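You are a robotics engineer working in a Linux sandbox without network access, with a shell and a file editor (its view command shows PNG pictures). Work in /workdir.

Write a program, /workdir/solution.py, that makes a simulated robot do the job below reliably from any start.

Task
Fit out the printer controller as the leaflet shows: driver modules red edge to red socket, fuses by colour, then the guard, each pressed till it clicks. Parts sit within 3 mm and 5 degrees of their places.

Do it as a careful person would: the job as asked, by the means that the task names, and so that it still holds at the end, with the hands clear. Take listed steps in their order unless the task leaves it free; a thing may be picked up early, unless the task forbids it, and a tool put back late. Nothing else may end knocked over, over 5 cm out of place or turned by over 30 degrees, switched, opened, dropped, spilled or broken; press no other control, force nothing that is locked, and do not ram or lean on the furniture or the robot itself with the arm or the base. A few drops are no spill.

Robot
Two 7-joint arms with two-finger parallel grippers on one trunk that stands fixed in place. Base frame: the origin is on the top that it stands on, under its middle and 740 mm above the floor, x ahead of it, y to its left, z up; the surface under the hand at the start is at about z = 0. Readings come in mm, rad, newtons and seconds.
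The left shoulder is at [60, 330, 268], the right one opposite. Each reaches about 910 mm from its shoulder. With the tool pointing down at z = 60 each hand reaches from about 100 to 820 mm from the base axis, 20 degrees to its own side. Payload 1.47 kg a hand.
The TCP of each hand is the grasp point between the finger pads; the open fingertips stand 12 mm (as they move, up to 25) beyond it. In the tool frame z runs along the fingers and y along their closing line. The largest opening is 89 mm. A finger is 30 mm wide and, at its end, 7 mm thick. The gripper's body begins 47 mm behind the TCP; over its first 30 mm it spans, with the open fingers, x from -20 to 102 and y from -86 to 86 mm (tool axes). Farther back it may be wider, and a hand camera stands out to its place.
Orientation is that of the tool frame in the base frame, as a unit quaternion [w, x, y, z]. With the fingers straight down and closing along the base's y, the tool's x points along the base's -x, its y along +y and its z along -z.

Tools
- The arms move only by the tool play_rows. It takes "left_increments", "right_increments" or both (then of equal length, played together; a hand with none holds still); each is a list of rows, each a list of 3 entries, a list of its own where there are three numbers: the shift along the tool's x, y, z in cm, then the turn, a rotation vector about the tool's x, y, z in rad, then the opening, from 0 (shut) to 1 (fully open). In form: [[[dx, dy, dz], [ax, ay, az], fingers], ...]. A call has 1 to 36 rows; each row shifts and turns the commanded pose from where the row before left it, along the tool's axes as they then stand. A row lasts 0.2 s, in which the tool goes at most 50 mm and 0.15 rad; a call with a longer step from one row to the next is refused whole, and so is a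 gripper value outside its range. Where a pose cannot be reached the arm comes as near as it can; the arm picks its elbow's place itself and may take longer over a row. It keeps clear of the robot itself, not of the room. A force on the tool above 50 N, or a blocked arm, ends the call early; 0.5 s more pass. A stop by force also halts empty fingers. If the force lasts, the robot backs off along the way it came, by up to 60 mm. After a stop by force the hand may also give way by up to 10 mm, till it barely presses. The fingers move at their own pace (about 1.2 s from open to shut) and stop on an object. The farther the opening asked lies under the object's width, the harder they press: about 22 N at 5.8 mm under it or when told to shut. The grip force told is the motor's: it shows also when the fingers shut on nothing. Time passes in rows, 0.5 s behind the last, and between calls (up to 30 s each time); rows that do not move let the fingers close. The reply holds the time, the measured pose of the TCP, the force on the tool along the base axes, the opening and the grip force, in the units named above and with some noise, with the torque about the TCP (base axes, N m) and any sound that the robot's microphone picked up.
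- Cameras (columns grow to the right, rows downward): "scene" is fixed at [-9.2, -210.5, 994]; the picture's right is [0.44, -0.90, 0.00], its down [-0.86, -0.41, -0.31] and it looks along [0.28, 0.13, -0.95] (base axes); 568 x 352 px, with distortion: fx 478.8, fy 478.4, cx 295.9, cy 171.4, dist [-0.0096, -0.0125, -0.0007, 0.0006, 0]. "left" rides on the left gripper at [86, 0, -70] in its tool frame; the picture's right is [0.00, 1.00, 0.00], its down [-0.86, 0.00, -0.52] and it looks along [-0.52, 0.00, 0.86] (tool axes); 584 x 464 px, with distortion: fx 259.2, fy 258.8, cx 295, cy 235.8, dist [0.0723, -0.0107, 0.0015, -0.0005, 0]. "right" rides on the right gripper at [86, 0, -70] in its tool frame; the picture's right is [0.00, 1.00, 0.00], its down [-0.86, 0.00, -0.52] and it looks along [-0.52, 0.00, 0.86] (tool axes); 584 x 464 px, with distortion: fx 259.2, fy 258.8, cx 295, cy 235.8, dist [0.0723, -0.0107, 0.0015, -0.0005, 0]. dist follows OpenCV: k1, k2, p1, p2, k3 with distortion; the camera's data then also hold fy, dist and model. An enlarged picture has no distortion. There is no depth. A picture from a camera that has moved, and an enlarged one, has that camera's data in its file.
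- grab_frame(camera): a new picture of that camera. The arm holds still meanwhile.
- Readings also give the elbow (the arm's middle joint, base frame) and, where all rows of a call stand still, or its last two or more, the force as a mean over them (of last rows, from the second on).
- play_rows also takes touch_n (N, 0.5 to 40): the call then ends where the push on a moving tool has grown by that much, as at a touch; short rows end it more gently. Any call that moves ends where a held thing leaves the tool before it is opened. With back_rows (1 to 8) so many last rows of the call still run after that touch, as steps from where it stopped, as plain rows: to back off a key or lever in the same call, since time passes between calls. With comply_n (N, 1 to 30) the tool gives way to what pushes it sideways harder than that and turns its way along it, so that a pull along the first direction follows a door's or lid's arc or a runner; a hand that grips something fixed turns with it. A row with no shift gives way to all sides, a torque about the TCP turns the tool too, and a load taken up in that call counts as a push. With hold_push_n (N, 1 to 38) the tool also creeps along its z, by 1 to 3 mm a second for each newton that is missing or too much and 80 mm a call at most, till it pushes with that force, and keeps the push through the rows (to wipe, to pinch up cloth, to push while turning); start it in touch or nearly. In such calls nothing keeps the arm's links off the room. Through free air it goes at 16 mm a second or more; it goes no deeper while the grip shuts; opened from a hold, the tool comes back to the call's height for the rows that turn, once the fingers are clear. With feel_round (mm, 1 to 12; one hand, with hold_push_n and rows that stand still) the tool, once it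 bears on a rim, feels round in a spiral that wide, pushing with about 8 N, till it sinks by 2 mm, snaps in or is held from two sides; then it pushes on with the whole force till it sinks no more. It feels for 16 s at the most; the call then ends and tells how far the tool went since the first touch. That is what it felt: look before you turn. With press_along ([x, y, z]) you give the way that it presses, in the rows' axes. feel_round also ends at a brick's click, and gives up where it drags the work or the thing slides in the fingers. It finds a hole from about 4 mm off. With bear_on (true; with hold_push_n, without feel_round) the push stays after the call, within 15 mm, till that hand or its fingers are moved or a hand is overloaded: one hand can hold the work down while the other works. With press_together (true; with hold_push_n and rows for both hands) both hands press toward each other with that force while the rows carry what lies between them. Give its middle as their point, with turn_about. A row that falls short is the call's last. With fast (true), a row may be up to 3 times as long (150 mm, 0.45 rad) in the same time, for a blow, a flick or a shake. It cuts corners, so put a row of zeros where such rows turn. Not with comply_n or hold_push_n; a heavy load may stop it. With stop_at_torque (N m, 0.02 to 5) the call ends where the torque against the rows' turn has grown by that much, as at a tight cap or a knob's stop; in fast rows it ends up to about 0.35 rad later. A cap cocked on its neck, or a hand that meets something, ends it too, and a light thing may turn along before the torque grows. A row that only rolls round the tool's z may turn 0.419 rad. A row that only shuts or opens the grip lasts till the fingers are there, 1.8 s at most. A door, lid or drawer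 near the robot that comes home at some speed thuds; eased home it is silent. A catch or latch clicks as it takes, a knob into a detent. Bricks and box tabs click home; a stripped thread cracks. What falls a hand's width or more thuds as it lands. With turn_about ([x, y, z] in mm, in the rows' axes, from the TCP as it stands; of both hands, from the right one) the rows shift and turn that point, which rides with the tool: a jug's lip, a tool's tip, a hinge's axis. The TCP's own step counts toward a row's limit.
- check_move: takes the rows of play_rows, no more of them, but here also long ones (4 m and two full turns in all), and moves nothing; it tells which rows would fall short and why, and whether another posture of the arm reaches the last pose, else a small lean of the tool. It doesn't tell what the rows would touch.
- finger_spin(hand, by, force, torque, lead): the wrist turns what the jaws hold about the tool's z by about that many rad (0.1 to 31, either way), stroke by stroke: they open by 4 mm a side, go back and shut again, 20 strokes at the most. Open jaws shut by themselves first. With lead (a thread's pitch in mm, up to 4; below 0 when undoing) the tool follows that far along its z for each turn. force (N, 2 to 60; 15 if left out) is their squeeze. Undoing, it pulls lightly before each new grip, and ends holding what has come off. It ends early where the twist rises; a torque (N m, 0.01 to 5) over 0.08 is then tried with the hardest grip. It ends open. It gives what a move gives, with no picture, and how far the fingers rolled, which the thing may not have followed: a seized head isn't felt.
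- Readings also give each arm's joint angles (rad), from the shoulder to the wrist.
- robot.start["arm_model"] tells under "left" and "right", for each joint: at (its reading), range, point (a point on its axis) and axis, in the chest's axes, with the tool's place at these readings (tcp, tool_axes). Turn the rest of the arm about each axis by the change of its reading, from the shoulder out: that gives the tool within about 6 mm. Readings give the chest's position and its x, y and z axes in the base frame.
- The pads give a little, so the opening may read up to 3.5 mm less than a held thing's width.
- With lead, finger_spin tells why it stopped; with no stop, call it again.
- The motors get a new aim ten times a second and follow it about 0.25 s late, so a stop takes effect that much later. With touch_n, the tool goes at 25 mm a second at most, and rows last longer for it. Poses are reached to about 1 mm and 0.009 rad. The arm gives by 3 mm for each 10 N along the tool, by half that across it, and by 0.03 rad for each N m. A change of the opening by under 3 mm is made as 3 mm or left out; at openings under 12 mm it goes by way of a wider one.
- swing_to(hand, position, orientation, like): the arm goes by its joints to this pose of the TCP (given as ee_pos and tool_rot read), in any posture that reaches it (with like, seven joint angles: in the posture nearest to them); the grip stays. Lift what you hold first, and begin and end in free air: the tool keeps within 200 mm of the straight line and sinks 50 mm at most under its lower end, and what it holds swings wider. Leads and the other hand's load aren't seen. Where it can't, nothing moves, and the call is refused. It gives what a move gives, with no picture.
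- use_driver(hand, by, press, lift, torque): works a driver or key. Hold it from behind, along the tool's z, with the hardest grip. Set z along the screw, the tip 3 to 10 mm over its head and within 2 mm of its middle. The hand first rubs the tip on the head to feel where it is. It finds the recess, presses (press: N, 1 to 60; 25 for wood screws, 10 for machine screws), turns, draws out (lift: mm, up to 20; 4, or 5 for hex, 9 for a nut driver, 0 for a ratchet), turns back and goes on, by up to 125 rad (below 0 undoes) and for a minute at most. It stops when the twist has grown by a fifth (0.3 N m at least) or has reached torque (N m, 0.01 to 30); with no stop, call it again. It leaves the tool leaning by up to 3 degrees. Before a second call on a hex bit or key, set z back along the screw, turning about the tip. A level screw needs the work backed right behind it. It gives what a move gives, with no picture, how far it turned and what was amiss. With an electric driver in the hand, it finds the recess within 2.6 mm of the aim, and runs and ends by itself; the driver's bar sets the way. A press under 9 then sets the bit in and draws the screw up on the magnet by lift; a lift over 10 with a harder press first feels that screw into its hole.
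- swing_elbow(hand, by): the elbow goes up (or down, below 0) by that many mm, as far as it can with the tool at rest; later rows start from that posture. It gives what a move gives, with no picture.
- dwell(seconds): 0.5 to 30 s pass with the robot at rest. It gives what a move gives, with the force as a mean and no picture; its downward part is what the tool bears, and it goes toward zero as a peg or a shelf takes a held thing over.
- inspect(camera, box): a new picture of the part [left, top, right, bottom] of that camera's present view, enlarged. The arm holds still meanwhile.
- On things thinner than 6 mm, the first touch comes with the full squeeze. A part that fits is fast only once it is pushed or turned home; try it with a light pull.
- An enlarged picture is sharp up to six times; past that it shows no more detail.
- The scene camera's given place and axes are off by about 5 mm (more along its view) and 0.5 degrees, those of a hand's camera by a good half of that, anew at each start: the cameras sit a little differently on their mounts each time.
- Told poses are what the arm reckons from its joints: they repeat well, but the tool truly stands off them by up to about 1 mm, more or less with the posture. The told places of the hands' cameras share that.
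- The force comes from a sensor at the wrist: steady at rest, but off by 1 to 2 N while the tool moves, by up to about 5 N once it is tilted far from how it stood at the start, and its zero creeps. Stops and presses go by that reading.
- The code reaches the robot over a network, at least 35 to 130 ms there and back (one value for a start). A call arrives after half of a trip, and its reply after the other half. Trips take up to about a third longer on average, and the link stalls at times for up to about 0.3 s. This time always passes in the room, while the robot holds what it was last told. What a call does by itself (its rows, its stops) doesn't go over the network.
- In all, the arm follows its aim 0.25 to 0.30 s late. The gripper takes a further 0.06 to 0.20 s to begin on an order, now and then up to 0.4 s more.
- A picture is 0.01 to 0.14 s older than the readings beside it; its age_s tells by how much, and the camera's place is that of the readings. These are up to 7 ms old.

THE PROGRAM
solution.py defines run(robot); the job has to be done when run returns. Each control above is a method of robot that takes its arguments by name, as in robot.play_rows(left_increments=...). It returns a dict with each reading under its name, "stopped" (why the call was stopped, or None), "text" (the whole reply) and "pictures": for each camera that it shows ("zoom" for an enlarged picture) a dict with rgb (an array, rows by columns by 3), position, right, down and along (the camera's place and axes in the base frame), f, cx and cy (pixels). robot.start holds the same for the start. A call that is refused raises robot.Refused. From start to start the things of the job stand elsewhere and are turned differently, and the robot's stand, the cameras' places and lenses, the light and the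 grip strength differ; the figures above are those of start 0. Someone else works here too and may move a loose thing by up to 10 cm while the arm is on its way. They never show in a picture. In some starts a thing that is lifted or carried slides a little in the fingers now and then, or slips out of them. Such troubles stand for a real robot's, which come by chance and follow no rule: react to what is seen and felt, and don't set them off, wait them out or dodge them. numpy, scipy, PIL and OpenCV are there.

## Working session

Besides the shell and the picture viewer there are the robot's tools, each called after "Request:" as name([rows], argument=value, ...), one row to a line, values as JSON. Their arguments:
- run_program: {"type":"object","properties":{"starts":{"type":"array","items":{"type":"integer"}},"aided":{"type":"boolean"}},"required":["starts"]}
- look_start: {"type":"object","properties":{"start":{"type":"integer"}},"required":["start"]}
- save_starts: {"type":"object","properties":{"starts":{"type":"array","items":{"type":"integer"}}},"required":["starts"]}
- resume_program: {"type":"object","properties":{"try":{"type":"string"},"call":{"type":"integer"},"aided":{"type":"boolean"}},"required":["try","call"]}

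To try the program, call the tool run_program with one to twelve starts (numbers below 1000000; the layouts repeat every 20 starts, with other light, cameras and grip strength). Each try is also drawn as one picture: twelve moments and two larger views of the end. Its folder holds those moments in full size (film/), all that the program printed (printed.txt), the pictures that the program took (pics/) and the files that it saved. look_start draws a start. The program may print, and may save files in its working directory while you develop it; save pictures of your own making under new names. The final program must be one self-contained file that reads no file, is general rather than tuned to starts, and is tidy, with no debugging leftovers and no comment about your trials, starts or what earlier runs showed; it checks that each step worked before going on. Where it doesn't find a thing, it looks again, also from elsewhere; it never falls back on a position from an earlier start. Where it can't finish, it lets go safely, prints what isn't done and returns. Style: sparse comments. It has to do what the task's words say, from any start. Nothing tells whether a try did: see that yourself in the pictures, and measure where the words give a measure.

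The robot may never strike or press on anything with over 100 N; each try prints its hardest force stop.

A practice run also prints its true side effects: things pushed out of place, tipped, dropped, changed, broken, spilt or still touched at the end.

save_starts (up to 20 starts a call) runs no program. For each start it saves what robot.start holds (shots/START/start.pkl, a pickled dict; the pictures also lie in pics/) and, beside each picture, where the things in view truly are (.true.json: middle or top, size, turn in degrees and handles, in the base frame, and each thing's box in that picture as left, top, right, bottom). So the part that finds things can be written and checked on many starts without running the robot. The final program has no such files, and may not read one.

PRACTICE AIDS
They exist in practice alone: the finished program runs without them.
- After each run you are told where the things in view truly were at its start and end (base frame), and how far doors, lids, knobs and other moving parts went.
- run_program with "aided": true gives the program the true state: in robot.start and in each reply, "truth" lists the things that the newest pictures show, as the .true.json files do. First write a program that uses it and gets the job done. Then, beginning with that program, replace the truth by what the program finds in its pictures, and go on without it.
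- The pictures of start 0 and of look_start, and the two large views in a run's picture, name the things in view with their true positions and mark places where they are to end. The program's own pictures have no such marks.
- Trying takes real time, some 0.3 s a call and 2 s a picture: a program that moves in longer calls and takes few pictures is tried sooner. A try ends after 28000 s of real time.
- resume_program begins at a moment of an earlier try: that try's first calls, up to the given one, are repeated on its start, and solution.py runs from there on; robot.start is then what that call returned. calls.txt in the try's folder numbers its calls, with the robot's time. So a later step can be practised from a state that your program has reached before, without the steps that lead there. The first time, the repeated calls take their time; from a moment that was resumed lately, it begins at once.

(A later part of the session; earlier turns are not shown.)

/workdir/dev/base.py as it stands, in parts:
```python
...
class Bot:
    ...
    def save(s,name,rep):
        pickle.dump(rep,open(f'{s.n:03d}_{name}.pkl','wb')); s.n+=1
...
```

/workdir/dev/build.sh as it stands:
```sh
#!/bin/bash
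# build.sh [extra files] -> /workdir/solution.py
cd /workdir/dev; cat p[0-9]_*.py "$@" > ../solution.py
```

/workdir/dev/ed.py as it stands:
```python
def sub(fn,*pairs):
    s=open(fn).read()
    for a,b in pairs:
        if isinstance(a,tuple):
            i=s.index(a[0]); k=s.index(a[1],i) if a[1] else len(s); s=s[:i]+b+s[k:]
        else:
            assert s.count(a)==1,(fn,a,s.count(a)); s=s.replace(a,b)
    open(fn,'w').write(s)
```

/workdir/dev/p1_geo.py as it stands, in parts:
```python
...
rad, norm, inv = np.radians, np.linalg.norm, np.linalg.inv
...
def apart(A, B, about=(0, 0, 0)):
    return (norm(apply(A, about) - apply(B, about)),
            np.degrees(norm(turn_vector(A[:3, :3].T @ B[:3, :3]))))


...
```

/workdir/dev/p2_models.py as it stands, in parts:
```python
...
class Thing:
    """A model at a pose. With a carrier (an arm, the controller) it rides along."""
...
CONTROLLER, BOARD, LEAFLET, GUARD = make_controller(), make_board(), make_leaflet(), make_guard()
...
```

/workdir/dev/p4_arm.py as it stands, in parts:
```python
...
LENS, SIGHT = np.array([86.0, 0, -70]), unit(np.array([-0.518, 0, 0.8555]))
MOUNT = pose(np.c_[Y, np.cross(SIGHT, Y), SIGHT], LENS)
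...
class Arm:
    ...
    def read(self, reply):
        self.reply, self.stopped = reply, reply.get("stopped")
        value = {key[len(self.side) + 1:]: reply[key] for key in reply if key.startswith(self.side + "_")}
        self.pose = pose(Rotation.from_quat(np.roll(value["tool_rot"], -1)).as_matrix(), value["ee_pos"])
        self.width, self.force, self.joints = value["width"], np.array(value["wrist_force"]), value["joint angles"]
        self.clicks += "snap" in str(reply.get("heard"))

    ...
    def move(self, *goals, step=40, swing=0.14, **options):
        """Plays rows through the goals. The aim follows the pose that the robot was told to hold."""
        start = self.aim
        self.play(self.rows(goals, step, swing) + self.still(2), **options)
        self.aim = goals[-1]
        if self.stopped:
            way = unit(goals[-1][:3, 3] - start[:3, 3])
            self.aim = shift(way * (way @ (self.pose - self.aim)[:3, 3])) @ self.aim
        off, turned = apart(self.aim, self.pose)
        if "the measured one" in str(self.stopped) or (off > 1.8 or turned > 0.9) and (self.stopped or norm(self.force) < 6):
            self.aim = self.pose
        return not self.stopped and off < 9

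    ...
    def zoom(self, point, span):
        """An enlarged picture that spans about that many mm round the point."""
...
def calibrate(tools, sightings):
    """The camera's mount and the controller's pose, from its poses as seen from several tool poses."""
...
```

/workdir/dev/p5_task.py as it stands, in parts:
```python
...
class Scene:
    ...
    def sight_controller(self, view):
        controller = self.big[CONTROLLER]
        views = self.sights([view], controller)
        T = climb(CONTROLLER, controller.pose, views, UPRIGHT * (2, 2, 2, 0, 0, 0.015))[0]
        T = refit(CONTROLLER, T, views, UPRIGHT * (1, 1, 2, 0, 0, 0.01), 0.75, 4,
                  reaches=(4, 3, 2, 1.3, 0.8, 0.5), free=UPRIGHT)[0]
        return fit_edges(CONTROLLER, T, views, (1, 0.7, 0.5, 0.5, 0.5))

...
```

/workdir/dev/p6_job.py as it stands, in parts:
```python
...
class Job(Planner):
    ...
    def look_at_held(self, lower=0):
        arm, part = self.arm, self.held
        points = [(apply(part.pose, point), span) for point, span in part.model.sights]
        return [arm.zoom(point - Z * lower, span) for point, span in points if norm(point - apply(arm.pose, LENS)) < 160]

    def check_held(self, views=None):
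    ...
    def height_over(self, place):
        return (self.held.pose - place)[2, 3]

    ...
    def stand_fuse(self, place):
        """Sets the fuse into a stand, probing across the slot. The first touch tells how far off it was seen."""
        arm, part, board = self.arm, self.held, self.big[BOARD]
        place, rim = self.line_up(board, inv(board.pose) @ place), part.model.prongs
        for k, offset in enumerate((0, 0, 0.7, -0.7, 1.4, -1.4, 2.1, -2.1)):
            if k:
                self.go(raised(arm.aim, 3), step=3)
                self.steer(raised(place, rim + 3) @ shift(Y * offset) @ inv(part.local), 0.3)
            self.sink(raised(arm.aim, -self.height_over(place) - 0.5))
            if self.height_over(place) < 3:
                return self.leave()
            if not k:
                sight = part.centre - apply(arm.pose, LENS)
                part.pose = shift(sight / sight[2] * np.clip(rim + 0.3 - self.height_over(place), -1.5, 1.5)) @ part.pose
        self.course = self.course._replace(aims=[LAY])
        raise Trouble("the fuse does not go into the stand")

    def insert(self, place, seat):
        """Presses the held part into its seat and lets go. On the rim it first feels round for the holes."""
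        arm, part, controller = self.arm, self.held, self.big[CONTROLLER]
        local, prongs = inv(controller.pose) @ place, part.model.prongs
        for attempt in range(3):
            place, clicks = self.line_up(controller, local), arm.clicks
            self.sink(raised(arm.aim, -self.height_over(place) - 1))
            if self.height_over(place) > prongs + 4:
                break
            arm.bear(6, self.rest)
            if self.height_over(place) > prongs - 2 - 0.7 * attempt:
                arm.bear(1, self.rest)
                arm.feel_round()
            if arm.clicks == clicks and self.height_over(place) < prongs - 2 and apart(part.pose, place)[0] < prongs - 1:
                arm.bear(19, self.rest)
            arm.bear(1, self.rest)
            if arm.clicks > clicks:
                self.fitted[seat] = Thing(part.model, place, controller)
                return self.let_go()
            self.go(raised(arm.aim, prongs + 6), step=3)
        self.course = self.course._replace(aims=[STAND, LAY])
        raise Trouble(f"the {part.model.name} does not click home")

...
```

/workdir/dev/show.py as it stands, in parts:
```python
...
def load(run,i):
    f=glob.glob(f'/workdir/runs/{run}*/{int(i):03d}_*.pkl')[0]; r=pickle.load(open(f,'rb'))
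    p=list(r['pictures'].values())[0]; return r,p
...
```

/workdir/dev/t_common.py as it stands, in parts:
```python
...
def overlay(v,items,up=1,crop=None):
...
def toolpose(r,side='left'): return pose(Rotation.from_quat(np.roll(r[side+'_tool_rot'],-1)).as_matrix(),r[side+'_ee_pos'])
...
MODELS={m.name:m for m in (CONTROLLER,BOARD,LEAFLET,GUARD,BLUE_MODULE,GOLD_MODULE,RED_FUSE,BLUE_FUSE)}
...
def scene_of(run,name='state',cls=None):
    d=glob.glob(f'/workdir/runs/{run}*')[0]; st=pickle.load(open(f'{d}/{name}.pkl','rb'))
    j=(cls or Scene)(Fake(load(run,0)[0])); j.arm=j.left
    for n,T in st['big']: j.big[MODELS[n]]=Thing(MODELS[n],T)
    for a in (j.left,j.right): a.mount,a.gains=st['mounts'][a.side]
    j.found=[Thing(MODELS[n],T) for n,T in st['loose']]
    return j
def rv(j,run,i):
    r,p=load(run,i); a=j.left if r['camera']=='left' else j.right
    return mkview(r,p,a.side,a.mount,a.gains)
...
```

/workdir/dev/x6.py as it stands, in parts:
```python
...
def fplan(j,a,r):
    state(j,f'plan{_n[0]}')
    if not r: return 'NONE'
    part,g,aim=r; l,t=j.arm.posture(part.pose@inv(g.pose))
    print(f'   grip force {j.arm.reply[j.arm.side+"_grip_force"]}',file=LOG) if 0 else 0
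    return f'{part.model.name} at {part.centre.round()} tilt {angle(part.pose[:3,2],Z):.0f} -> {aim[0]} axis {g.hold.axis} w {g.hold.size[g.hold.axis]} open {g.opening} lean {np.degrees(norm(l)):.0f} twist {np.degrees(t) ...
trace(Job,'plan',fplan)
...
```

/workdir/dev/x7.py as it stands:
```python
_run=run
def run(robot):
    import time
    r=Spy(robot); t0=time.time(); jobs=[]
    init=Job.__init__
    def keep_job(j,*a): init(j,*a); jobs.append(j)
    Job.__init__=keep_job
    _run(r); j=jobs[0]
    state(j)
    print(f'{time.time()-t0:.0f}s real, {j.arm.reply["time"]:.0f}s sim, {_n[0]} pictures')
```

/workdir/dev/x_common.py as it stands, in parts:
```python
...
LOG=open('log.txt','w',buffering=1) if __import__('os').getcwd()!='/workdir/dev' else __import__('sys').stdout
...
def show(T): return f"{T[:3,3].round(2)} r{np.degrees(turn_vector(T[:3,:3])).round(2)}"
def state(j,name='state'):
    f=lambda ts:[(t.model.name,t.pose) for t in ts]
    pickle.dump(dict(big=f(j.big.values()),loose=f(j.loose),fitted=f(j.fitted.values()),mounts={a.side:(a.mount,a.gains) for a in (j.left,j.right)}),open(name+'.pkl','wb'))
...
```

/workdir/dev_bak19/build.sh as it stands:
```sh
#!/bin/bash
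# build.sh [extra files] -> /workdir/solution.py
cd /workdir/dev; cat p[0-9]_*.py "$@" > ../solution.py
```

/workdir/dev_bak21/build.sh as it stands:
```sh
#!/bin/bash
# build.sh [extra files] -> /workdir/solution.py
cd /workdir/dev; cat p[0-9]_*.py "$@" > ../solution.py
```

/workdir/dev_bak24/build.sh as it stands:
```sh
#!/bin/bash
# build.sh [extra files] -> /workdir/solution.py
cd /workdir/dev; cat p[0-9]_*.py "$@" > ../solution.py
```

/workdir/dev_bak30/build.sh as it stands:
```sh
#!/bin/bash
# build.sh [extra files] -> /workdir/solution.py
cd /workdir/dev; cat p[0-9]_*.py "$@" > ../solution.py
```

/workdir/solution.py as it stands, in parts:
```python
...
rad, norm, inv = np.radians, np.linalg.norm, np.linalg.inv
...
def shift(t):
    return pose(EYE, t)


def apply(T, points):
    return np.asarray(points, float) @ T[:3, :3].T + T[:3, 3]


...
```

```bash
cd /workdir/runs; sed -n 1047,1075p 034_start72/log.txt | cut -c1-170; grep -n "locate controller" 034_start72/log.txt; grep -h "locate controller" 034_start*/log.txt 029_start*/log.txt | awk '{print $3,$4}' | sort -k2 -n | head -20 | tr '\n' ';'; sed -n 473,500p 034_start76/log.txt | cut -c1-170;  grep -h -B8 "TROUBLE in lay" 034_start63/log.txt 034_start75/log.txt | cut -c1-150
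```

```text
!!! TROUBLE in calibrate: the controller does not look the same from all sides z#145
> recover z#146
[775] r 4  t=1442.0 p=[265.1, -129.9, 154.1] w=89.0/0 F=[-0.8, -0.6, 0.1] el=529 q=[0.2, -0.6, 0.6, 2.8, 0.4, 1.0, 2.2]  
< recover 1s 
> use z#146
< use 0s 
> calibrate z#146
[777] r 27  t=1448.1 p=[299.6, -189.8, 329.6] w=89.0/0 F=[-0.4, -1.2, 0.4] el=521 q=[0.9, -0.7, -0.3, 2.3, -0.2, 1.5, -0.8]  
   locate controller 0.60 30 [ 269. -106.   39.] zoom#147
[781] r 11  t=1453.4 p=[247.7, -90.3, 151.8] w=89.0/0 F=[-0.5, -0.7, 0.2] el=549 q=[1.2, -0.5, -0.3, 2.7, -0.2, 0.9, -1.4]  
[784] r 19  t=1458.2 p=[288.4, -90.7, 151.8] w=89.0/0 F=[-0.2, -0.8, 0.5] el=560 q=[0.9, -0.4, -0.1, 2.6, -0.0, 0.9, 0.2]  
[787] r 19  t=1463.1 p=[279.9, -128.8, 152.3] w=89.0/0 F=[-0.5, -0.4, 0.0] el=549 q=[0.6, -0.5, 0.2, 2.7, 0.1, 0.9, 1.8]  
[790] r 27  t=1469.5 p=[267.2, -80.6, 151.6] w=89.0/0 F=[-0.3, -0.9, 0.3] el=558 q=[1.1, -0.4, -0.2, 2.7, -0.1, 0.9, -0.6]  
< calibrate 26s 
> take z#152
> survey z#152
[793] r 11  t=1472.8 p=[299.1, -190.0, 329.7] w=89.0/0 F=[-0.3, -0.5, 0.5] el=519 q=[1.0, -0.7, -0.3, 2.3, -0.2, 1.5, -0.8]  
   locate controller 0.67 36 [ 265. -108.   39.] zoom#153
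[803] r 11  t=1479.5 p=[289.2, -347.6, 121.5] w=89.0/0 F=[-0.6, -0.6, 0.5] el=467 q=[0.6, -1.0, -0.7, 3.0, -0.7, 1.1, -1.0]  
[806] r 19  t=1484.2 p=[310.8, -381.7, 122.1] w=89.0/0 F=[-0.7, -0.8, 0.0] el=524 q=[0.2, -0.7, -0.5, 2.9, -0.4, 0.9, 0.5]  
   find orange guard 2 [ 286. -372.   16.] 0.71 718 tilt 0 zoom#161
< survey 21s 
> plan z#162
< plan 2s orange guard at [ 290. -363.   23.] tilt 0 -> seat axis 1 w 14.0 open 23.0 lean 5 twist 78 hold at [ 0.   0.  18.5] phi 5
> pick z#162
[810] r 19  t=1492.2 p=[289.4, -362.1, 80.5] w=23.0/0 F=[-0.5, -0.7, 0.2] el=514 q=[0.5, -0.7, -0.7, 3.0, -0.7, 0.9, -0.8]  
[811] r 5 {'touch_n': 5} t=1493.8 p=[289.7, -362.1, 67.3] w=23.0/0 F=[-0.4, -0.8, 0.3] el=524 q=[0.5, -0.7, -0.8, 3.0, -0.7, 0.8, -0.8]  
   track orange guard 0.89 d=[ 0.17 -0.07 -0.03] 0.3deg zoom#162
[813] r 6 {'touch_n': 4} t=1495.8 p=[289.2, -361.9, 52.0] w=23.0/0 F=[-0.7, -0.5, 0.4] el=534 q=[0.5, -0.6, -0.8, 3.0, -0.8, 0.7, -0.8]  
11:   locate controller 0.72 74 [ 271. -105.   39.] zoom#1
21:   locate controller 0.77 74 [ 266. -110.   39.] zoom#6
222:   locate controller 0.74 68 [ 265. -110.   39.] zoom#41
1038:   locate controller 0.57 23 [ 268. -106.   39.] zoom#138
1055:   locate controller 0.60 30 [ 269. -106.   39.] zoom#147
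1064:   locate controller 0.67 36 [ 265. -108.   39.] zoom#153
0.00 -29;0.00 -18;0.00 0;0.00 0;0.23 1;0.38 1;0.48 2;0.24 3;0.35 3;0.48 3;0.11 4;0.74 4;0.17 5;0.26 5;0.26 5;0.29 5;0.22 6;0.12 7;0.79 7;0.00 8;!!! TROUBLE in line_up: the left arm was stopped: stopped in row 7 (left hand): the force on the tool changed by as much as was asked; the commanded pose now lies on the 
> recover z#68
[356] l 7  t=648.2 p=[228.0, -104.5, 114.0] w=14.8/24 F=[0.2, 0.2, -0.4] el=549 q=[0.8, 0.2, 0.4, 2.2, 0.0, 0.8, -1.8]  
[357] l 5  t=649.8 p=[228.4, -104.4, 143.4] w=14.8/25 F=[0.6, 0.3, -0.1] el=554 q=[0.8, 0.1, 0.4, 2.2, 0.1, 0.9, -1.8]  
[359] l 11  t=652.8 p=[270.5, -0.7, 330.4] w=14.8/24 F=[-0.1, -0.1, 0.1] el=563 q=[0.7, -0.3, 0.3, 2.0, 0.1, 1.4, -2.2]  
   locate controller 0.71 85 [267. -72.  39.] zoom#69
   locate leaflet 0.77 72 [ 399. -135.    0.] zoom#69
   locate board 0.94 81 [286. 104.   9.] zoom#69
> check_held z#70
   track gold module 0.87 d=[-0.05 -0.02 -0.07] 0.5deg zoom#70
< check_held 6s G [-0.2  0.4 21.9] turned 0.0
< recover 25s 
> use z#71
< use 0s 
> deliver z#71
[365] l 19  t=665.4 p=[228.7, -105.1, 108.7] w=14.8/23 F=[0.1, 0.4, -0.1] el=548 q=[0.8, 0.2, 0.4, 2.2, 0.0, 0.8, -1.8]  
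> insert z#71
> line_up z#71
> check_held z#72
   track gold module 0.89 d=[-0.02  0.01 -0.02] 0.5deg zoom#71
< check_held 0s G [-0.2  0.4 21.9] turned 0.0
   refit controller 0.88 d=[ 0.12 -0.03 -0.09] 0.1deg zoom#71
[367] l 7 {'touch_n': 4} t=667.6 p=[228.4, -104.6, 89.8] w=14.8/23 F=[0.4, 0.2, -0.2] el=544 q=[0.8, 0.2, 0.4, 2.2, 0.0, 0.7, -1.8]  
> check_held z#73
   track gold module 0.86 d=[-0.07 -0.01 -0.05] 0.5deg zoom#72
< check_held 0s G [-0.2  0.4 21.9] turned 0.0
   refit controller 0.68 d=[0.4  0.16 0.18] 0.1deg zoom#72
< line_up 7s miss [ 0.16  0.16 -9.21] 0.2deg
```

```bash
cd /workdir/dev; cat > t_c72.py <<'E'
from t_common import *
run='034_start72'
j=scene_of(run,'trouble146',Job); j.arm=j.right; a=j.right; a.mount=MOUNT
st=pickle.load(open(f'../runs/{run}/trouble146.pkl','rb')); c=j.big[CONTROLLER]
for k,(n,T) in enumerate(st['fitted']): j.fitted[k]=Thing(MODELS[n],T,c)
ims=[];tools=[];ss=[]
for i in range(139,146):
    v=rv(j,run,i); T,share=j.sight_controller(v); print(i,round(share,2),show(T))
    ims.append(overlay(v,[(CONTROLLER,T)]))
    if share>0.6: tools.append(toolpose(load(run,i)[0],'right')); ss.append(inv(v.pose)@T)
    if len(tools)>=3: print('  scatter',calibrate(tools,ss)[2],len(tools))
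from PIL import Image
Image.fromarray(np.vstack([np.hstack([cv2.resize(x,(584,464)) for x in ims[k:k+2]]) for k in (0,2)])).save('../v/a.png')
E
python3 t_c72.py
```

```text
139 0.58 [ 265.07 -107.26   37.43] r[  0.28   0.79 -87.97]
140 0.6 [ 266.51 -109.32   37.29] r[  0.18  -0.45 -87.83]
141 0.62 [ 264.7 -110.3   37.3] r[ -0.73  -0.19 -88.06]
142 0.72 [ 266.16 -108.27   36.76] r[  1.15  -0.55 -87.97]
143 0.54 [ 265.76 -110.22   37.28] r[ -0.1   -0.59 -87.9 ]
144 0.54 [ 264.29 -107.54   37.35] r[ -0.21   0.67 -87.94]
145 0.56 [ 263.79 -109.53   37.02] r[ -0.49   0.13 -88.17]
```

View /workdir/v/a.png

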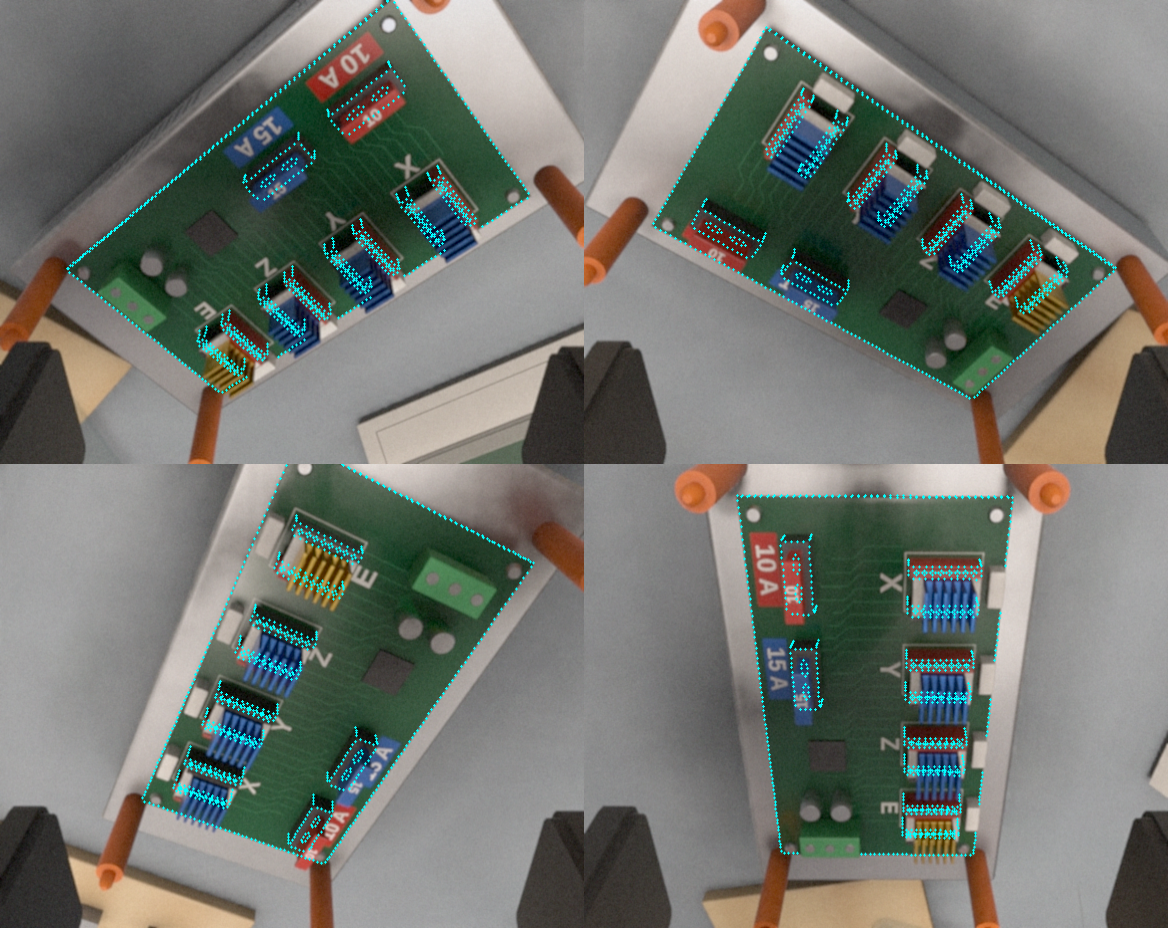

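```bash
cd /workdir/dev; cat > t_c72.py <<'E'
from t_common import *
import re
for d in sorted(glob.glob('../runs/034_*')+glob.glob('../runs/029_*')):
    run=os.path.basename(d); log=open(d+'/log.txt').read()
    m=[x for x in re.finditer(r'> calibrate z#(\d+)(.*?)(< calibrate|TROUBLE)[^>]*> \w+ z#(\d+)',log,re.S) if int(x[1])>60]
    if not m: continue
    j=scene_of(run,'state',Job); j.arm=j.right; a=j.right; final=a.mount; a.mount=MOUNT
    st=pickle.load(open(f'{d}/state.pkl','rb')); c=j.big[CONTROLLER]
    for k,(n,T) in enumerate(st['fitted']):
        if 'guard' not in n: j.fitted[k]=Thing(MODELS[n],T,c)
    for x in m[:1]:
        tools=[];ss=[];out=[]
        for i in range(int(x[1])+2,int(x[4])):
            v=rv(j,run,i); T,share=j.sight_controller(v); out.append(f'{share:.2f}')
            if share>0.48:
                tools.append(toolpose(load(run,i)[0],'right')); ss.append(inv(v.pose)@T)
                if len(tools)>=3: M,_,sc=calibrate(tools,ss); out.append(f'(sc {sc:.2f} dM {apart(M,final,(0,0,120))[0]:.2f})')
        print(run,' '.join(out),flush=True)
E
python3 t_c72.py
```

```text
029_start40 0.79 0.60 0.71 (sc 0.13 dM 0.43) 0.89 (sc 0.17 dM 0.35)
029_start41 0.69 0.71 0.63 (sc 0.20 dM 0.32) 0.61 (sc 0.20 dM 0.20)
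029_start44 0.70 0.77 0.64 (sc 0.14 dM 0.12) 0.60 (sc 0.16 dM 0.19)
029_start45 0.63 0.82 0.62 (sc 0.17 dM 0.49) 0.82 (sc 0.18 dM 0.41)
029_start47 0.75 0.80 0.84 (sc 0.12 dM 0.12)
029_start48 0.77 0.65 0.77 (sc 0.10 dM 0.09)
029_start50 0.76 0.62 0.66 (sc 0.21 dM 0.47) 0.60 (sc 0.23 dM 0.40)
029_start51 0.69 0.58 0.63 (sc 0.11 dM 0.15) 0.73 (sc 0.14 dM 0.05)
029_start57 0.67 0.71 0.46
029_start58 0.00 0.05 0.73 0.79 0.83 (sc 0.11 dM 0.06)
029_start59 0.00 0.00 0.79 0.75 0.65 (sc 0.16 dM 0.05)
034_start62 0.64 0.61 0.00 0.00 0.81 (sc 0.15 dM 0.61) 0.72 (sc 0.24 dM 0.19) 0.71 (sc 0.25 dM 0.50)
034_start63 0.71 0.76 0.00 0.91 (sc 0.52 dM 4.81) 0.40 0.69 (sc 0.77 dM 0.59) 0.71 (sc 0.72 dM 0.65)
034_start66 0.71 0.53 0.80 (sc 0.86 dM 0.48)
034_start67 0.69 0.81 0.83 (sc 0.16 dM 0.06)
034_start69 0.76 0.79 0.60 (sc 0.21 dM 2.28) 0.51 (sc 1.51 dM 4.27) 0.79 (sc 1.69 dM 1.21) 0.76 (sc 1.62 dM 0.68)
034_start72 0.57 0.60 0.73 (sc 0.16 dM 0.13) 0.70 (sc 0.19 dM 0.19) 0.56 (sc 0.18 dM 0.18) 0.58 (sc 0.20 dM 0.08) 0.68 (sc 0.19 dM 0.04)
034_start73 0.77 0.68 0.73 (sc 0.14 dM 0.01)
034_start74 0.57 0.58 0.85 (sc 0.13 dM 0.30)
034_start75 0.73 0.65 0.88 (sc 0.14 dM 0.17) 0.76 (sc 0.15 dM 0.12)
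034_start76 0.67 0.68 0.73 (sc 0.23 dM 1.81) 0.63 (sc 0.26 dM 0.85) 0.71 (sc 0.30 dM 0.73)
034_start79 0.66 0.65 0.88 (sc 0.13 dM 1.83) 0.86 (sc 0.33 dM 0.52) 0.70 (sc 0.38 dM 0.48)
```

```bash
cd /workdir/dev; ./build.sh; awk 'length>120{print FILENAME": "FNR": "length}' p[0-9]_*.py; python3 - <<'E'
import ast,re,collections
src=open('/workdir/solution.py').read(); t=ast.parse(src)
words=collections.Counter(re.findall(r'[A-Za-z_]\w*',src))
for n in ast.walk(t):
    names=[]
    if isinstance(n,(ast.FunctionDef,ast.ClassDef)): names=[n.name]+([a.arg for a in n.args.args] if isinstance(n,ast.FunctionDef) else [])
    if isinstance(n,ast.Name) and isinstance(n.ctx,ast.Store): names=[n.id]
    if isinstance(n,ast.Attribute) and isinstance(n.ctx,ast.Store): names=[n.attr]
    if isinstance(n,ast.alias): names=[(n.asname or n.name).split('.')[0]]
    for x in names:
        if words[x]<2: print('unused',x)
for f in ast.walk(t):
    if isinstance(f,ast.FunctionDef):
        st={n.id for n in ast.walk(f) if isinstance(n,ast.Name) and isinstance(n.ctx,ast.Store)}|{a.arg for a in f.args.args}
        ld={n.id for n in ast.walk(f) if isinstance(n,ast.Name) and isinstance(n.ctx,ast.Load)}
        if st-ld-{'_','self'}: print(f.name,st-ld)
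E
grep -n "self.reply\|\.reply" p*_*.py
```

```text
p4_arm.py: 123: 125
p6_job.py: 207: 121
p6_job.py: 288: 121
p6_job.py: 305: 121
unused run
p4_arm.py:43:        self.reply, self.stopped = reply, reply.get("stopped")
```

```bash
cd /workdir/dev; cat > /tmp/e.py <<'E'
from ed import sub
sub('p4_arm.py',("""        self.reply, self.stopped = reply, reply.get("stopped")
""","""        self.stopped = reply.get("stopped")
"""),
("""        if "the measured one" in str(self.stopped) or (off > 1.8 or turned > 0.9) and (self.stopped or norm(self.force) < 6):
""","""        astray = (off > 1.8 or turned > 0.9) and (self.stopped or norm(self.force) < 6)
        if astray or "the measured one" in str(self.stopped):
"""))
sub('p6_job.py',("""        return [arm.zoom(point - Z * lower, span) for point, span in points if norm(point - apply(arm.pose, LENS)) < 160]
""","""        lens = apply(arm.pose, LENS)
        return [arm.zoom(point - Z * lower, span) for point, span in points if norm(point - lens) < 160]
"""),
("""                sight = part.centre - apply(arm.pose, LENS)
                part.pose = shift(sight / sight[2] * np.clip(rim + 0.3 - self.height_over(place), -1.5, 1.5)) @ part.pose
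""","""                sight, error = part.centre - apply(arm.pose, LENS), rim + 0.3 - self.height_over(place)
                part.pose = shift(sight / sight[2] * np.clip(error, -1.5, 1.5)) @ part.pose
"""),
("""            if arm.clicks == clicks and self.height_over(place) < prongs - 2 and apart(part.pose, place)[0] < prongs - 1:
""","""            entered = self.height_over(place) < prongs - 2 and apart(part.pose, place)[0] < prongs - 1
            if entered and arm.clicks == clicks:
"""))
sub('x7.py',('j.arm.reply["time"]','r.last["time"]'))
sub('x6.py',("""    print(f'   grip force {j.arm.reply[j.arm.side+"_grip_force"]}',file=LOG) if 0 else 0\n""",""))
E
PYTHONPATH=. python3 /tmp/e.py; grep -n "reply" x6.py x7.py x_common.py; ./build.sh x_common.py x6.py x7.py; python3 -c "import ast;ast.parse(open('../solution.py').read())"; cp -r /workdir/dev /workdir/dev_bak36
```

```text
(no output)
```

Request:
run_program(starts=[70,90,80,81,84,85,88,91,97,98,96,87], aided=true)

```text
start 70: the program ran to its end; ended at 2025 s after 1221 calls; force stops 0; side effects: none; picture: runs/036_start70/film.png
truly, at the start (base frame, mm): printer controller middle [203.0, -172.0, 40.0], turned 166.0 degrees; blue driver module middle [246.0, 68.0, 16.0], turned 102.0 degrees; blue driver module middle [151.0, -36.0, 12.0], turned -177.0 degrees; blue driver module middle [258.0, -67.0, 7.0], turned 101.0 degrees; gold driver module middle [153.0, 90.0, 7.0], turned -45.0 degrees; red blade fuse middle [336.0, -54.0, 2.0], turned -113.0 degrees; blue blade fuse middle [337.0, 2.0, 2.0], turned -122.0 degrees; board guard middle [197.0, -478.0, 20.0], turned -134.0 degrees; controller leaflet middle [471.0, -169.0, 133.0], turned -85.0 degrees; module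 board middle [240.0, 15.0, 10.0], turned -90.0 degrees; guard board middle [223.0, -387.0, 5.0], turned -71.0 degrees
truly, at the end (base frame, mm): printer controller middle [203.0, -172.0, 40.0], turned 166.0 degrees; blue driver module middle [244.0, -205.0, 53.0], turned 166.0 degrees; blue driver module middle [213.0, -197.0, 53.0], turned 166.0 degrees; blue driver module middle [182.0, -190.0, 53.0], turned 166.0 degrees; gold driver module middle [151.0, -182.0, 53.0], turned 166.0 degrees; red blade fuse middle [259.0, -161.0, 51.0], turned 166.0 degrees; blue blade fuse middle [224.0, -152.0, 51.0], turned 167.0 degrees; board guard middle [203.0, -172.0, 83.0], turned 166.0 degrees; guard board middle [223.0, -387.0, 5.0], turned -71.0 degrees
trying again: the left arm was stopped: stopped in row 20 (left hand): the held thing left the tool; the commanded pose is now the measured one
trying again: the left arm was stopped: stopped in row 24 (left hand): the held thing left the tool; the commanded pose is now the measured one
trying again: the red fuse is no longer where it was
trying again: the fingers did not close squarely on the red fuse
trying again: the fingers did not close squarely on the red fuse
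trying again: the fingers did not close squarely on the red fuse
All parts and the guard are home.
3186s real, 2025s sim, 257 pictures

start 90: the program ran to its end; ended at 1860 s after 1091 calls; force stops 0; side effects: none; picture: runs/036_start90/film.png
truly, at the start (base frame, mm): printer controller middle [203.0, -172.0, 40.0], turned 166.0 degrees; blue driver module middle [246.0, 68.0, 16.0], turned 102.0 degrees; blue driver module middle [151.0, -36.0, 12.0], turned -177.0 degrees; blue driver module middle [258.0, -67.0, 7.0], turned 101.0 degrees; gold driver module middle [153.0, 90.0, 7.0], turned -45.0 degrees; red blade fuse middle [336.0, -54.0, 2.0], turned -113.0 degrees; blue blade fuse middle [337.0, 2.0, 2.0], turned -122.0 degrees; board guard middle [197.0, -478.0, 20.0], turned -134.0 degrees; controller leaflet middle [471.0, -169.0, 133.0], turned -85.0 degrees; module board middle [240.0, 15.0, 10.0], turned -90.0 degrees; guard board middle [223.0, -387.0, 5.0], turned -71.0 degrees
truly, at the end (base frame, mm): printer controller middle [203.0, -172.0, 40.0], turned 166.0 degrees; blue driver module middle [244.0, -205.0, 53.0], turned 166.0 degrees; blue driver module middle [213.0, -197.0, 53.0], turned 166.0 degrees; blue driver module middle [182.0, -190.0, 53.0], turned 166.0 degrees; gold driver module middle [150.0, -182.0, 54.0], turned 166.0 degrees; red blade fuse middle [259.0, -161.0, 51.0], turned 167.0 degrees; blue blade fuse middle [224.0, -152.0, 51.0], turned -14.0 degrees; board guard middle [203.0, -172.0, 83.0], turned -14.0 degrees; guard board middle [223.0, -387.0, 5.0], turned -71.0 degrees
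trying again: the left arm was stopped: stopped in row 10 (left hand): the held thing left the tool; the commanded pose is now the measured one
trying again: the left arm was stopped: stopped in row 13 (left hand): the held thing left the tool; the commanded pose is now the measured one
trying again: the fingers did not close squarely on the red fuse
All parts and the guard are home.
3059s real, 1860s sim, 216 pictures

start 80: the program ran to its end; ended at 1471 s after 837 calls; force stops 0; side effects: none; picture: runs/036_start80/film.png
truly, at the start (base frame, mm): printer controller middle [304.0, -179.0, 40.0], turned -81.0 degrees; blue driver module middle [270.0, 28.0, 16.0], turned -145.0 degrees; blue driver module middle [219.0, -19.0, 16.0], turned -37.0 degrees; blue driver module middle [305.0, -15.0, 22.0], turned -90.0 degrees; gold driver module middle [233.0, 91.0, 11.0], turned 90.0 degrees; red blade fuse middle [315.0, 7.0, 11.0], turned 146.0 degrees; blue blade fuse middle [345.0, 45.0, 20.0], turned -90.0 degrees; board guard middle [275.0, -443.0, 20.0], turned -51.0 degrees; controller leaflet middle [499.0, -207.0, 133.0], turned -92.0 degrees; module board middle [290.0, 15.0, 10.0], turned -90.0 degrees; guard board middle [310.0, -415.0, 5.0], turned -87.0 degrees
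truly, at the end (base frame, mm): printer controller middle [304.0, -179.0, 40.0], turned -81.0 degrees; blue driver module middle [323.0, -160.0, 53.0], turned -81.0 degrees; blue driver module middle [328.0, -191.0, 53.0], turned -81.0 degrees; blue driver module middle [319.0, -128.0, 53.0], turned -81.0 degrees; gold driver module middle [333.0, -223.0, 53.0], turned -81.0 degrees; red blade fuse middle [273.0, -131.0, 51.0], turned 98.0 degrees; blue blade fuse middle [278.0, -167.0, 51.0], turned 99.0 degrees; board guard middle [304.0, -179.0, 83.0], turned 99.0 degrees; guard board middle [310.0, -415.0, 5.0], turned -87.0 degrees
trying again: the left arm was stopped: stopped in row 6 (left hand): the held thing left the tool; the commanded pose is now the measured one
trying again: the blue module is no longer where it was
trying again: the left arm was stopped: stopped in row 14 (left hand): the held thing left the tool; the commanded pose is now the measured one
trying again: the left arm was stopped: stopped in row 7 (left hand): the held thing left the tool; the commanded pose is now the measured one
All parts and the guard are home.
2460s real, 1471s sim, 190 pictures

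start 81: the program ran to its end; ended at 1384 s after 832 calls; force stops 0; side effects: none; picture: runs/036_start81/film.png
truly, at the start (base frame, mm): printer controller middle [227.0, -151.0, 40.0], turned 3.0 degrees; blue driver module middle [255.0, 95.0, 22.0], turned -90.0 degrees; blue driver module middle [220.0, -13.0, 12.0], turned -49.0 degrees; blue driver module middle [255.0, 35.0, 22.0], turned -90.0 degrees; gold driver module middle [212.0, 59.0, 16.0], turned 162.0 degrees; red blade fuse middle [328.0, 41.0, 2.0], turned -7.0 degrees; blue blade fuse middle [299.0, 142.0, 2.0], turned 97.0 degrees; board guard middle [221.0, -416.0, 20.0], turned 81.0 degrees; controller leaflet middle [473.0, -85.0, 133.0], turned -85.0 degrees; guard board middle [240.0, -395.0, 5.0], turned -70.0 degrees; module board middle [240.0, 65.0, 10.0], turned -90.0 degrees
truly, at the end (base frame, mm): printer controller middle [227.0, -151.0, 40.0], turned 3.0 degrees; blue driver module middle [178.0, -132.0, 53.0], turned 3.0 degrees; blue driver module middle [242.0, -128.0, 53.0], turned 3.0 degrees; blue driver module middle [210.0, -130.0, 53.0], turned 3.0 degrees; gold driver module middle [274.0, -126.0, 53.0], turned 3.0 degrees; red blade fuse middle [177.0, -178.0, 51.0], turned -177.0 degrees; blue blade fuse middle [213.0, -176.0, 51.0], turned -178.0 degrees; board guard middle [227.0, -151.0, 83.0], turned 3.0 degrees; guard board middle [240.0, -395.0, 5.0], turned -70.0 degrees
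trying again: the left arm was stopped: stopped in row 3 (left hand): the force on the tool changed by as much as was asked; the commanded pose now lies on the row's line, as far along as the tool got
trying again: the right arm was stopped: out of reach
All parts and the guard are home.
2411s real, 1384s sim, 175 pictures

start 84: the program ran to its end; ended at 1442 s after 834 calls; force stops 0; side effects: none; picture: runs/036_start84/film.png
truly, at the start (base frame, mm): printer controller middle [258.0, -156.0, 40.0], turned -175.0 degrees; blue driver module middle [329.0, 73.0, 16.0], turned -178.0 degrees; blue driver module middle [227.0, -12.0, 16.0], turned -172.0 degrees; blue driver module middle [282.0, 29.0, 16.0], turned 112.0 degrees; gold driver module middle [232.0, 80.0, 16.0], turned 110.0 degrees; red blade fuse middle [370.0, -24.0, 2.0], turned 64.0 degrees; blue blade fuse middle [387.0, 28.0, 2.0], turned 4.0 degrees; board guard middle [250.0, -460.0, 20.0], turned 111.0 degrees; controller leaflet middle [487.0, -264.0, 133.0], turned -91.0 degrees; module board middle [282.0, 38.0, 10.0], turned -106.0 degrees; guard board middle [289.0, -407.0, 5.0], turned -95.0 degrees
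truly, at the end (base frame, mm): printer controller middle [258.0, -156.0, 40.0], turned -175.0 degrees; blue driver module middle [244.0, -179.0, 53.0], turned -175.0 degrees; blue driver module middle [276.0, -176.0, 53.0], turned -175.0 degrees; blue driver module middle [308.0, -174.0, 53.0], turned -175.0 degrees; gold driver module middle [212.0, -182.0, 53.0], turned -175.0 degrees; red blade fuse middle [308.0, -128.0, 51.0], turned 5.0 degrees; blue blade fuse middle [272.0, -131.0, 51.0], turned -175.0 degrees; board guard middle [258.0, -156.0, 83.0], turned -175.0 degrees; guard board middle [289.0, -407.0, 5.0], turned -95.0 degrees
trying again: the blue fuse is no longer where it was
All parts and the guard are home.
2437s real, 1442s sim, 158 pictures

start 85: the program ran to its end; ended at 1405 s after 830 calls; force stops 0; side effects: none; picture: runs/036_start85/film.png
truly, at the start (base frame, mm): printer controller middle [219.0, -141.0, 40.0], turned -116.0 degrees; blue driver module middle [243.0, 66.0, 16.0], turned -164.0 degrees; blue driver module middle [205.0, 52.0, 22.0], turned -93.0 degrees; blue driver module middle [262.0, 29.0, 16.0], turned 24.0 degrees; gold driver module middle [209.0, 112.0, 22.0], turned -93.0 degrees; red blade fuse middle [295.0, 47.0, 20.0], turned -93.0 degrees; blue blade fuse middle [315.0, 118.0, 11.0], turned 5.0 degrees; board guard middle [263.0, -475.0, 20.0], turned 165.0 degrees; controller leaflet middle [448.0, -146.0, 133.0], turned -88.0 degrees; module board middle [242.0, 80.0, 10.0], turned -93.0 degrees; guard board middle [245.0, -381.0, 5.0], turned -91.0 degrees
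truly, at the end (base frame, mm): printer controller middle [216.0, -143.0, 40.0], turned -115.0 degrees; blue driver module middle [243.0, -138.0, 53.0], turned -115.0 degrees; blue driver module middle [257.0, -109.0, 53.0], turned -115.0 degrees; blue driver module middle [229.0, -166.0, 54.0], turned -115.0 degrees; gold driver module middle [216.0, -195.0, 53.0], turned -115.0 degrees; red blade fuse middle [217.0, -85.0, 51.0], turned -115.0 degrees; blue blade fuse middle [201.0, -118.0, 51.0], turned 64.0 degrees; board guard middle [216.0, -143.0, 83.0], turned -115.0 degrees; guard board middle [245.0, -381.0, 5.0], turned -91.0 degrees
All parts and the guard are home.
2466s real, 1405s sim, 165 pictures

start 88: the program ran to its end; ended at 1508 s after 736 calls; force stops 0; side effects: none; picture: runs/036_start88/film.png
truly, at the start (base frame, mm): printer controller middle [292.0, -255.0, 40.0], turned -92.0 degrees; blue driver module middle [317.0, 15.0, 16.0], turned 107.0 degrees; blue driver module middle [252.0, -141.0, 7.0], turned -92.0 degrees; blue driver module middle [278.0, -76.0, 16.0], turned 32.0 degrees; gold driver module middle [244.0, 66.0, 7.0], turned 119.0 degrees; red blade fuse middle [392.0, -56.0, 2.0], turned 96.0 degrees; blue blade fuse middle [345.0, -26.0, 11.0], turned 0.0 degrees; board guard middle [246.0, -576.0, 20.0], turned 151.0 degrees; controller leaflet middle [519.0, -153.0, 133.0], turned -92.0 degrees; guard board middle [310.0, -514.0, 5.0], turned -89.0 degrees; module board middle [290.0, -35.0, 10.0], turned -90.0 degrees
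truly, at the end (base frame, mm): printer controller middle [335.0, -107.0, 49.0], turned -148.0 degrees; blue driver module middle [424.0, -34.0, 10.0], turned 101.0 degrees; blue driver module middle [395.0, 238.0, 12.0], turned -15.0 degrees; blue driver module middle [248.0, -71.0, 16.0], turned 55.0 degrees; gold driver module middle [244.0, 66.0, 7.0], turned 119.0 degrees; red blade fuse middle [392.0, -56.0, 2.0], turned 96.0 degrees; blue blade fuse middle [350.0, -17.0, 2.0], turned -17.0 degrees; board guard middle [246.0, -576.0, 20.0], turned 151.0 degrees; guard board middle [310.0, -514.0, 5.0], turned -89.0 degrees
trying again: the left arm was stopped: stopped in row 15 (left hand): the held thing left the tool; the commanded pose is now the measured one
trying again: the blue module does not click home
trying again: the controller is no longer where it was
trying again: the controller is no longer where it was
trying again: the controller is no longer where it was
trying again: the left arm was stopped: stopped in row 25 (left hand): the held thing left the tool; the commanded pose is now the measured one
trying again: the controller is no longer where it was
trying again: the controller is no longer where it was
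trying again: the controller is no longer where it was
trying again: the controller is no longer where it was
trying again: the controller is no longer where it was
trying again: the controller is no longer where it was
trying again: the controller is no longer where it was
trying again: the controller is no longer where it was
trying again: the controller is no longer where it was
Not done: blue module, blue module, blue module, gold module, red fuse, blue fuse, orange guard
2602s real, 1508s sim, 175 pictures

start 91: the program ran to its end; ended at 1636 s after 915 calls; force stops 0; side effects: none; picture: runs/036_start91/film.png
truly, at the start (base frame, mm): printer controller middle [242.0, -250.0, 40.0], turned -82.0 degrees; blue driver module middle [289.0, 45.0, 12.0], turned 80.0 degrees; blue driver module middle [192.0, -120.0, 12.0], turned -92.0 degrees; blue driver module middle [262.0, -82.0, 16.0], turned -177.0 degrees; gold driver module middle [201.0, -28.0, 16.0], turned 178.0 degrees; red blade fuse middle [299.0, -96.0, 11.0], turned 167.0 degrees; blue blade fuse middle [329.0, -14.0, 2.0], turned -26.0 degrees; board guard middle [214.0, -466.0, 20.0], turned -31.0 degrees; controller leaflet middle [469.0, -318.0, 133.0], turned -97.0 degrees; guard board middle [218.0, -494.0, 5.0], turned -115.0 degrees; module board middle [240.0, -35.0, 10.0], turned -90.0 degrees
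truly, at the end (base frame, mm): printer controller middle [241.0, -249.0, 40.0], turned -82.0 degrees; blue driver module middle [261.0, -230.0, 53.0], turned -82.0 degrees; blue driver module middle [257.0, -199.0, 53.0], turned -82.0 degrees; blue driver module middle [266.0, -262.0, 53.0], turned -82.0 degrees; gold driver module middle [270.0, -294.0, 53.0], turned -82.0 degrees; red blade fuse middle [211.0, -201.0, 51.0], turned -82.0 degrees; blue blade fuse middle [215.0, -237.0, 51.0], turned -82.0 degrees; board guard middle [241.0, -249.0, 83.0], turned 98.0 degrees; guard board middle [218.0, -494.0, 5.0], turned -115.0 degrees
trying again: the fuse does not go into the stand
trying again: the left arm was stopped: stopped in row 19 (left hand): the held thing left the tool; the commanded pose is now the measured one
trying again: the right arm was stopped: stopped in row 3 (right hand): the force on the tool changed by as much as was asked; the commanded pose now lies on the row's line, as far along as the tool got
All parts and the guard are home.
2726s real, 1636s sim, 187 pictures

start 97: the program ran to its end; ended at 1334 s after 781 calls; force stops 0; side effects: none; picture: runs/036_start97/film.png
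truly, at the start (base frame, mm): printer controller middle [242.0, -90.0, 40.0], turned -100.0 degrees; blue driver module middle [265.0, 140.0, 22.0], turned -92.0 degrees; blue driver module middle [184.0, 85.0, 16.0], turned -111.0 degrees; blue driver module middle [240.0, 77.0, 16.0], turned -69.0 degrees; gold driver module middle [236.0, 173.0, 16.0], turned -174.0 degrees; red blade fuse middle [298.0, 102.0, 11.0], turned -92.0 degrees; blue blade fuse middle [305.0, 178.0, 7.0], turned 178.0 degrees; board guard middle [239.0, -375.0, 20.0], turned -59.0 degrees; controller leaflet middle [471.0, -114.0, 133.0], turned -94.0 degrees; module board middle [249.0, 110.0, 10.0], turned -92.0 degrees; guard board middle [216.0, -330.0, 5.0], turned -82.0 degrees
truly, at the end (base frame, mm): printer controller middle [241.0, -92.0, 40.0], turned -100.0 degrees; blue driver module middle [271.0, -48.0, 53.0], turned -100.0 degrees; blue driver module middle [266.0, -80.0, 53.0], turned -100.0 degrees; blue driver module middle [260.0, -111.0, 54.0], turned -100.0 degrees; gold driver module middle [255.0, -143.0, 53.0], turned -100.0 degrees; red blade fuse middle [227.0, -37.0, 52.0], turned -100.0 degrees; blue blade fuse middle [220.0, -72.0, 51.0], turned -100.0 degrees; board guard middle [241.0, -92.0, 83.0], turned 80.0 degrees
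All parts and the guard are home.
2419s real, 1334s sim, 150 pictures

start 98: the program ran to its end; ended at 2704 s after 1793 calls; force stops 0; side effects: ctl driver y on the floor; picture: runs/036_start98/film.png
truly, at the start (base frame, mm): printer controller middle [299.0, -87.0, 40.0], turned -102.0 degrees; blue driver module middle [294.0, 171.0, 16.0], turned -65.0 degrees; blue driver module middle [226.0, 102.0, 16.0], turned 87.0 degrees; blue driver module middle [285.0, 101.0, 16.0], turned 143.0 degrees; gold driver module middle [255.0, 145.0, 22.0], turned -90.0 degrees; red blade fuse middle [345.0, 85.0, 20.0], turned -90.0 degrees; blue blade fuse middle [393.0, 124.0, 2.0], turned -90.0 degrees; board guard middle [262.0, -400.0, 20.0], turned 2.0 degrees; controller leaflet middle [489.0, -144.0, 133.0], turned -90.0 degrees; module board middle [290.0, 115.0, 10.0], turned -90.0 degrees; guard board middle [286.0, -364.0, 5.0], turned -98.0 degrees
truly, at the end (base frame, mm): printer controller middle [299.0, -87.0, 40.0], turned -102.0 degrees; blue driver module middle [330.0, -44.0, 53.0], turned -102.0 degrees; blue driver module middle [916.0, 806.0, -728.0], turned -3.0 degrees; blue driver module middle [324.0, -76.0, 53.0], turned -102.0 degrees; gold driver module middle [255.0, 145.0, 22.0], turned -90.0 degrees; red blade fuse middle [345.0, 85.0, 20.0], turned -90.0 degrees; blue blade fuse middle [393.0, 124.0, 2.0], turned -90.0 degrees; board guard middle [262.0, -400.0, 20.0], turned 2.0 degrees; guard board middle [286.0, -364.0, 5.0], turned -98.0 degrees
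trying again: the left arm was stopped: stopped in row 19 (left hand): the held thing left the tool; the commanded pose is now the measured one
trying again: the blue module is no longer where it was
trying again: the left arm was stopped: stopped in row 6 (left hand): the force on the tool changed by as much as was asked; the commanded pose now lies on the row's line, as far along as the tool got
trying again: the left arm was stopped: stopped in row 14 (left hand): the held thing left the tool; the commanded pose is now the measured one
trying again: the fingers met something on their way to the blue module
trying again: the left arm was stopped: stopped in row 7 (left hand): the held thing left the tool; the commanded pose is now the measured one
trying again: the blue module is not in its seat
trying again: the blue module is not in its seat
trying again: the blue module is not in its seat
trying again: the blue module is not in its seat
trying again: the blue module is not in its seat
trying again: the blue module is not in its seat
trying again: the blue module is not in its seat
trying again: the blue module is not in its seat
trying again: the blue module is not in its seat
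trying again: the blue module is not in its seat
trying again: the blue module is not in its seat
trying again: the blue module is not in its seat
trying again: the blue module is not in its seat
trying again: the blue module is not in its seat
Not done: blue module, gold module, red fuse, blue fuse, orange guard
4021s real, 2704s sim, 773 pictures

start 96: the program ran to its end; ended at 1886 s after 1062 calls; force stops 0; side effects: none; picture: runs/036_start96/film.png
truly, at the start (base frame, mm): printer controller middle [268.0, -71.0, 40.0], turned -167.0 degrees; blue driver module middle [297.0, 136.0, 22.0], turned -84.0 degrees; blue driver module middle [230.0, 42.0, 16.0], turned 72.0 degrees; blue driver module middle [322.0, 55.0, 16.0], turned 31.0 degrees; gold driver module middle [224.0, 149.0, 16.0], turned -68.0 degrees; red blade fuse middle [377.0, 78.0, 2.0], turned -157.0 degrees; blue blade fuse middle [359.0, 176.0, 8.0], turned 49.0 degrees; board guard middle [281.0, -271.0, 20.0], turned 97.0 degrees; controller leaflet middle [493.0, -130.0, 133.0], turned -90.0 degrees; module board middle [285.0, 105.0, 10.0], turned -84.0 degrees; guard board middle [273.0, -290.0, 5.0], turned -93.0 degrees
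truly, at the end (base frame, mm): printer controller middle [268.0, -70.0, 40.0], turned -167.0 degrees; blue driver module middle [320.0, -81.0, 53.0], turned -167.0 degrees; blue driver module middle [289.0, -88.0, 53.0], turned -167.0 degrees; blue driver module middle [257.0, -95.0, 53.0], turned -167.0 degrees; gold driver module middle [226.0, -103.0, 53.0], turned -167.0 degrees; red blade fuse middle [313.0, -35.0, 51.0], turned -167.0 degrees; blue blade fuse middle [278.0, -43.0, 51.0], turned 13.0 degrees; board guard middle [268.0, -70.0, 83.0], turned 13.0 degrees
trying again: the red fuse is no longer where it was
trying again: the red fuse has turned in the fingers
trying again: the fuse does not go into the stand
trying again: the blue fuse is no longer where it was
All parts and the guard are home.
3280s real, 1886s sim, 204 pictures

start 87: the program ran to its end; ended at 1729 s after 994 calls; force stops 0; side effects: none; picture: runs/036_start87/film.png
truly, at the start (base frame, mm): printer controller middle [226.0, -179.0, 40.0], turned -102.0 degrees; blue driver module middle [228.0, 58.0, 16.0], turned -64.0 degrees; blue driver module middle [166.0, 40.0, 16.0], turned 149.0 degrees; blue driver module middle [242.0, 5.0, 22.0], turned -109.0 degrees; gold driver module middle [163.0, 104.0, 10.0], turned 168.0 degrees; red blade fuse middle [302.0, -26.0, 8.0], turned 15.0 degrees; blue blade fuse middle [316.0, 69.0, 11.0], turned -109.0 degrees; board guard middle [221.0, -489.0, 20.0], turned -148.0 degrees; controller leaflet middle [462.0, -247.0, 133.0], turned -92.0 degrees; module board middle [237.0, 38.0, 10.0], turned -109.0 degrees; guard board middle [243.0, -434.0, 5.0], turned -94.0 degrees
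truly, at the end (base frame, mm): printer controller middle [226.0, -178.0, 40.0], turned -102.0 degrees; blue driver module middle [244.0, -198.0, 53.0], turned -102.0 degrees; blue driver module middle [251.0, -167.0, 53.0], turned -102.0 degrees; blue driver module middle [257.0, -135.0, 53.0], turned -102.0 degrees; gold driver module middle [238.0, -229.0, 54.0], turned -102.0 degrees; red blade fuse middle [213.0, -122.0, 51.0], turned 78.0 degrees; blue blade fuse middle [206.0, -157.0, 51.0], turned -102.0 degrees; board guard middle [226.0, -178.0, 83.0], turned -102.0 degrees; guard board middle [243.0, -434.0, 5.0], turned -94.0 degrees
trying again: the red fuse is no longer where it was
trying again: the fuse does not go into the stand
All parts and the guard are home.
3057s real, 1729s sim, 194 pictures
```

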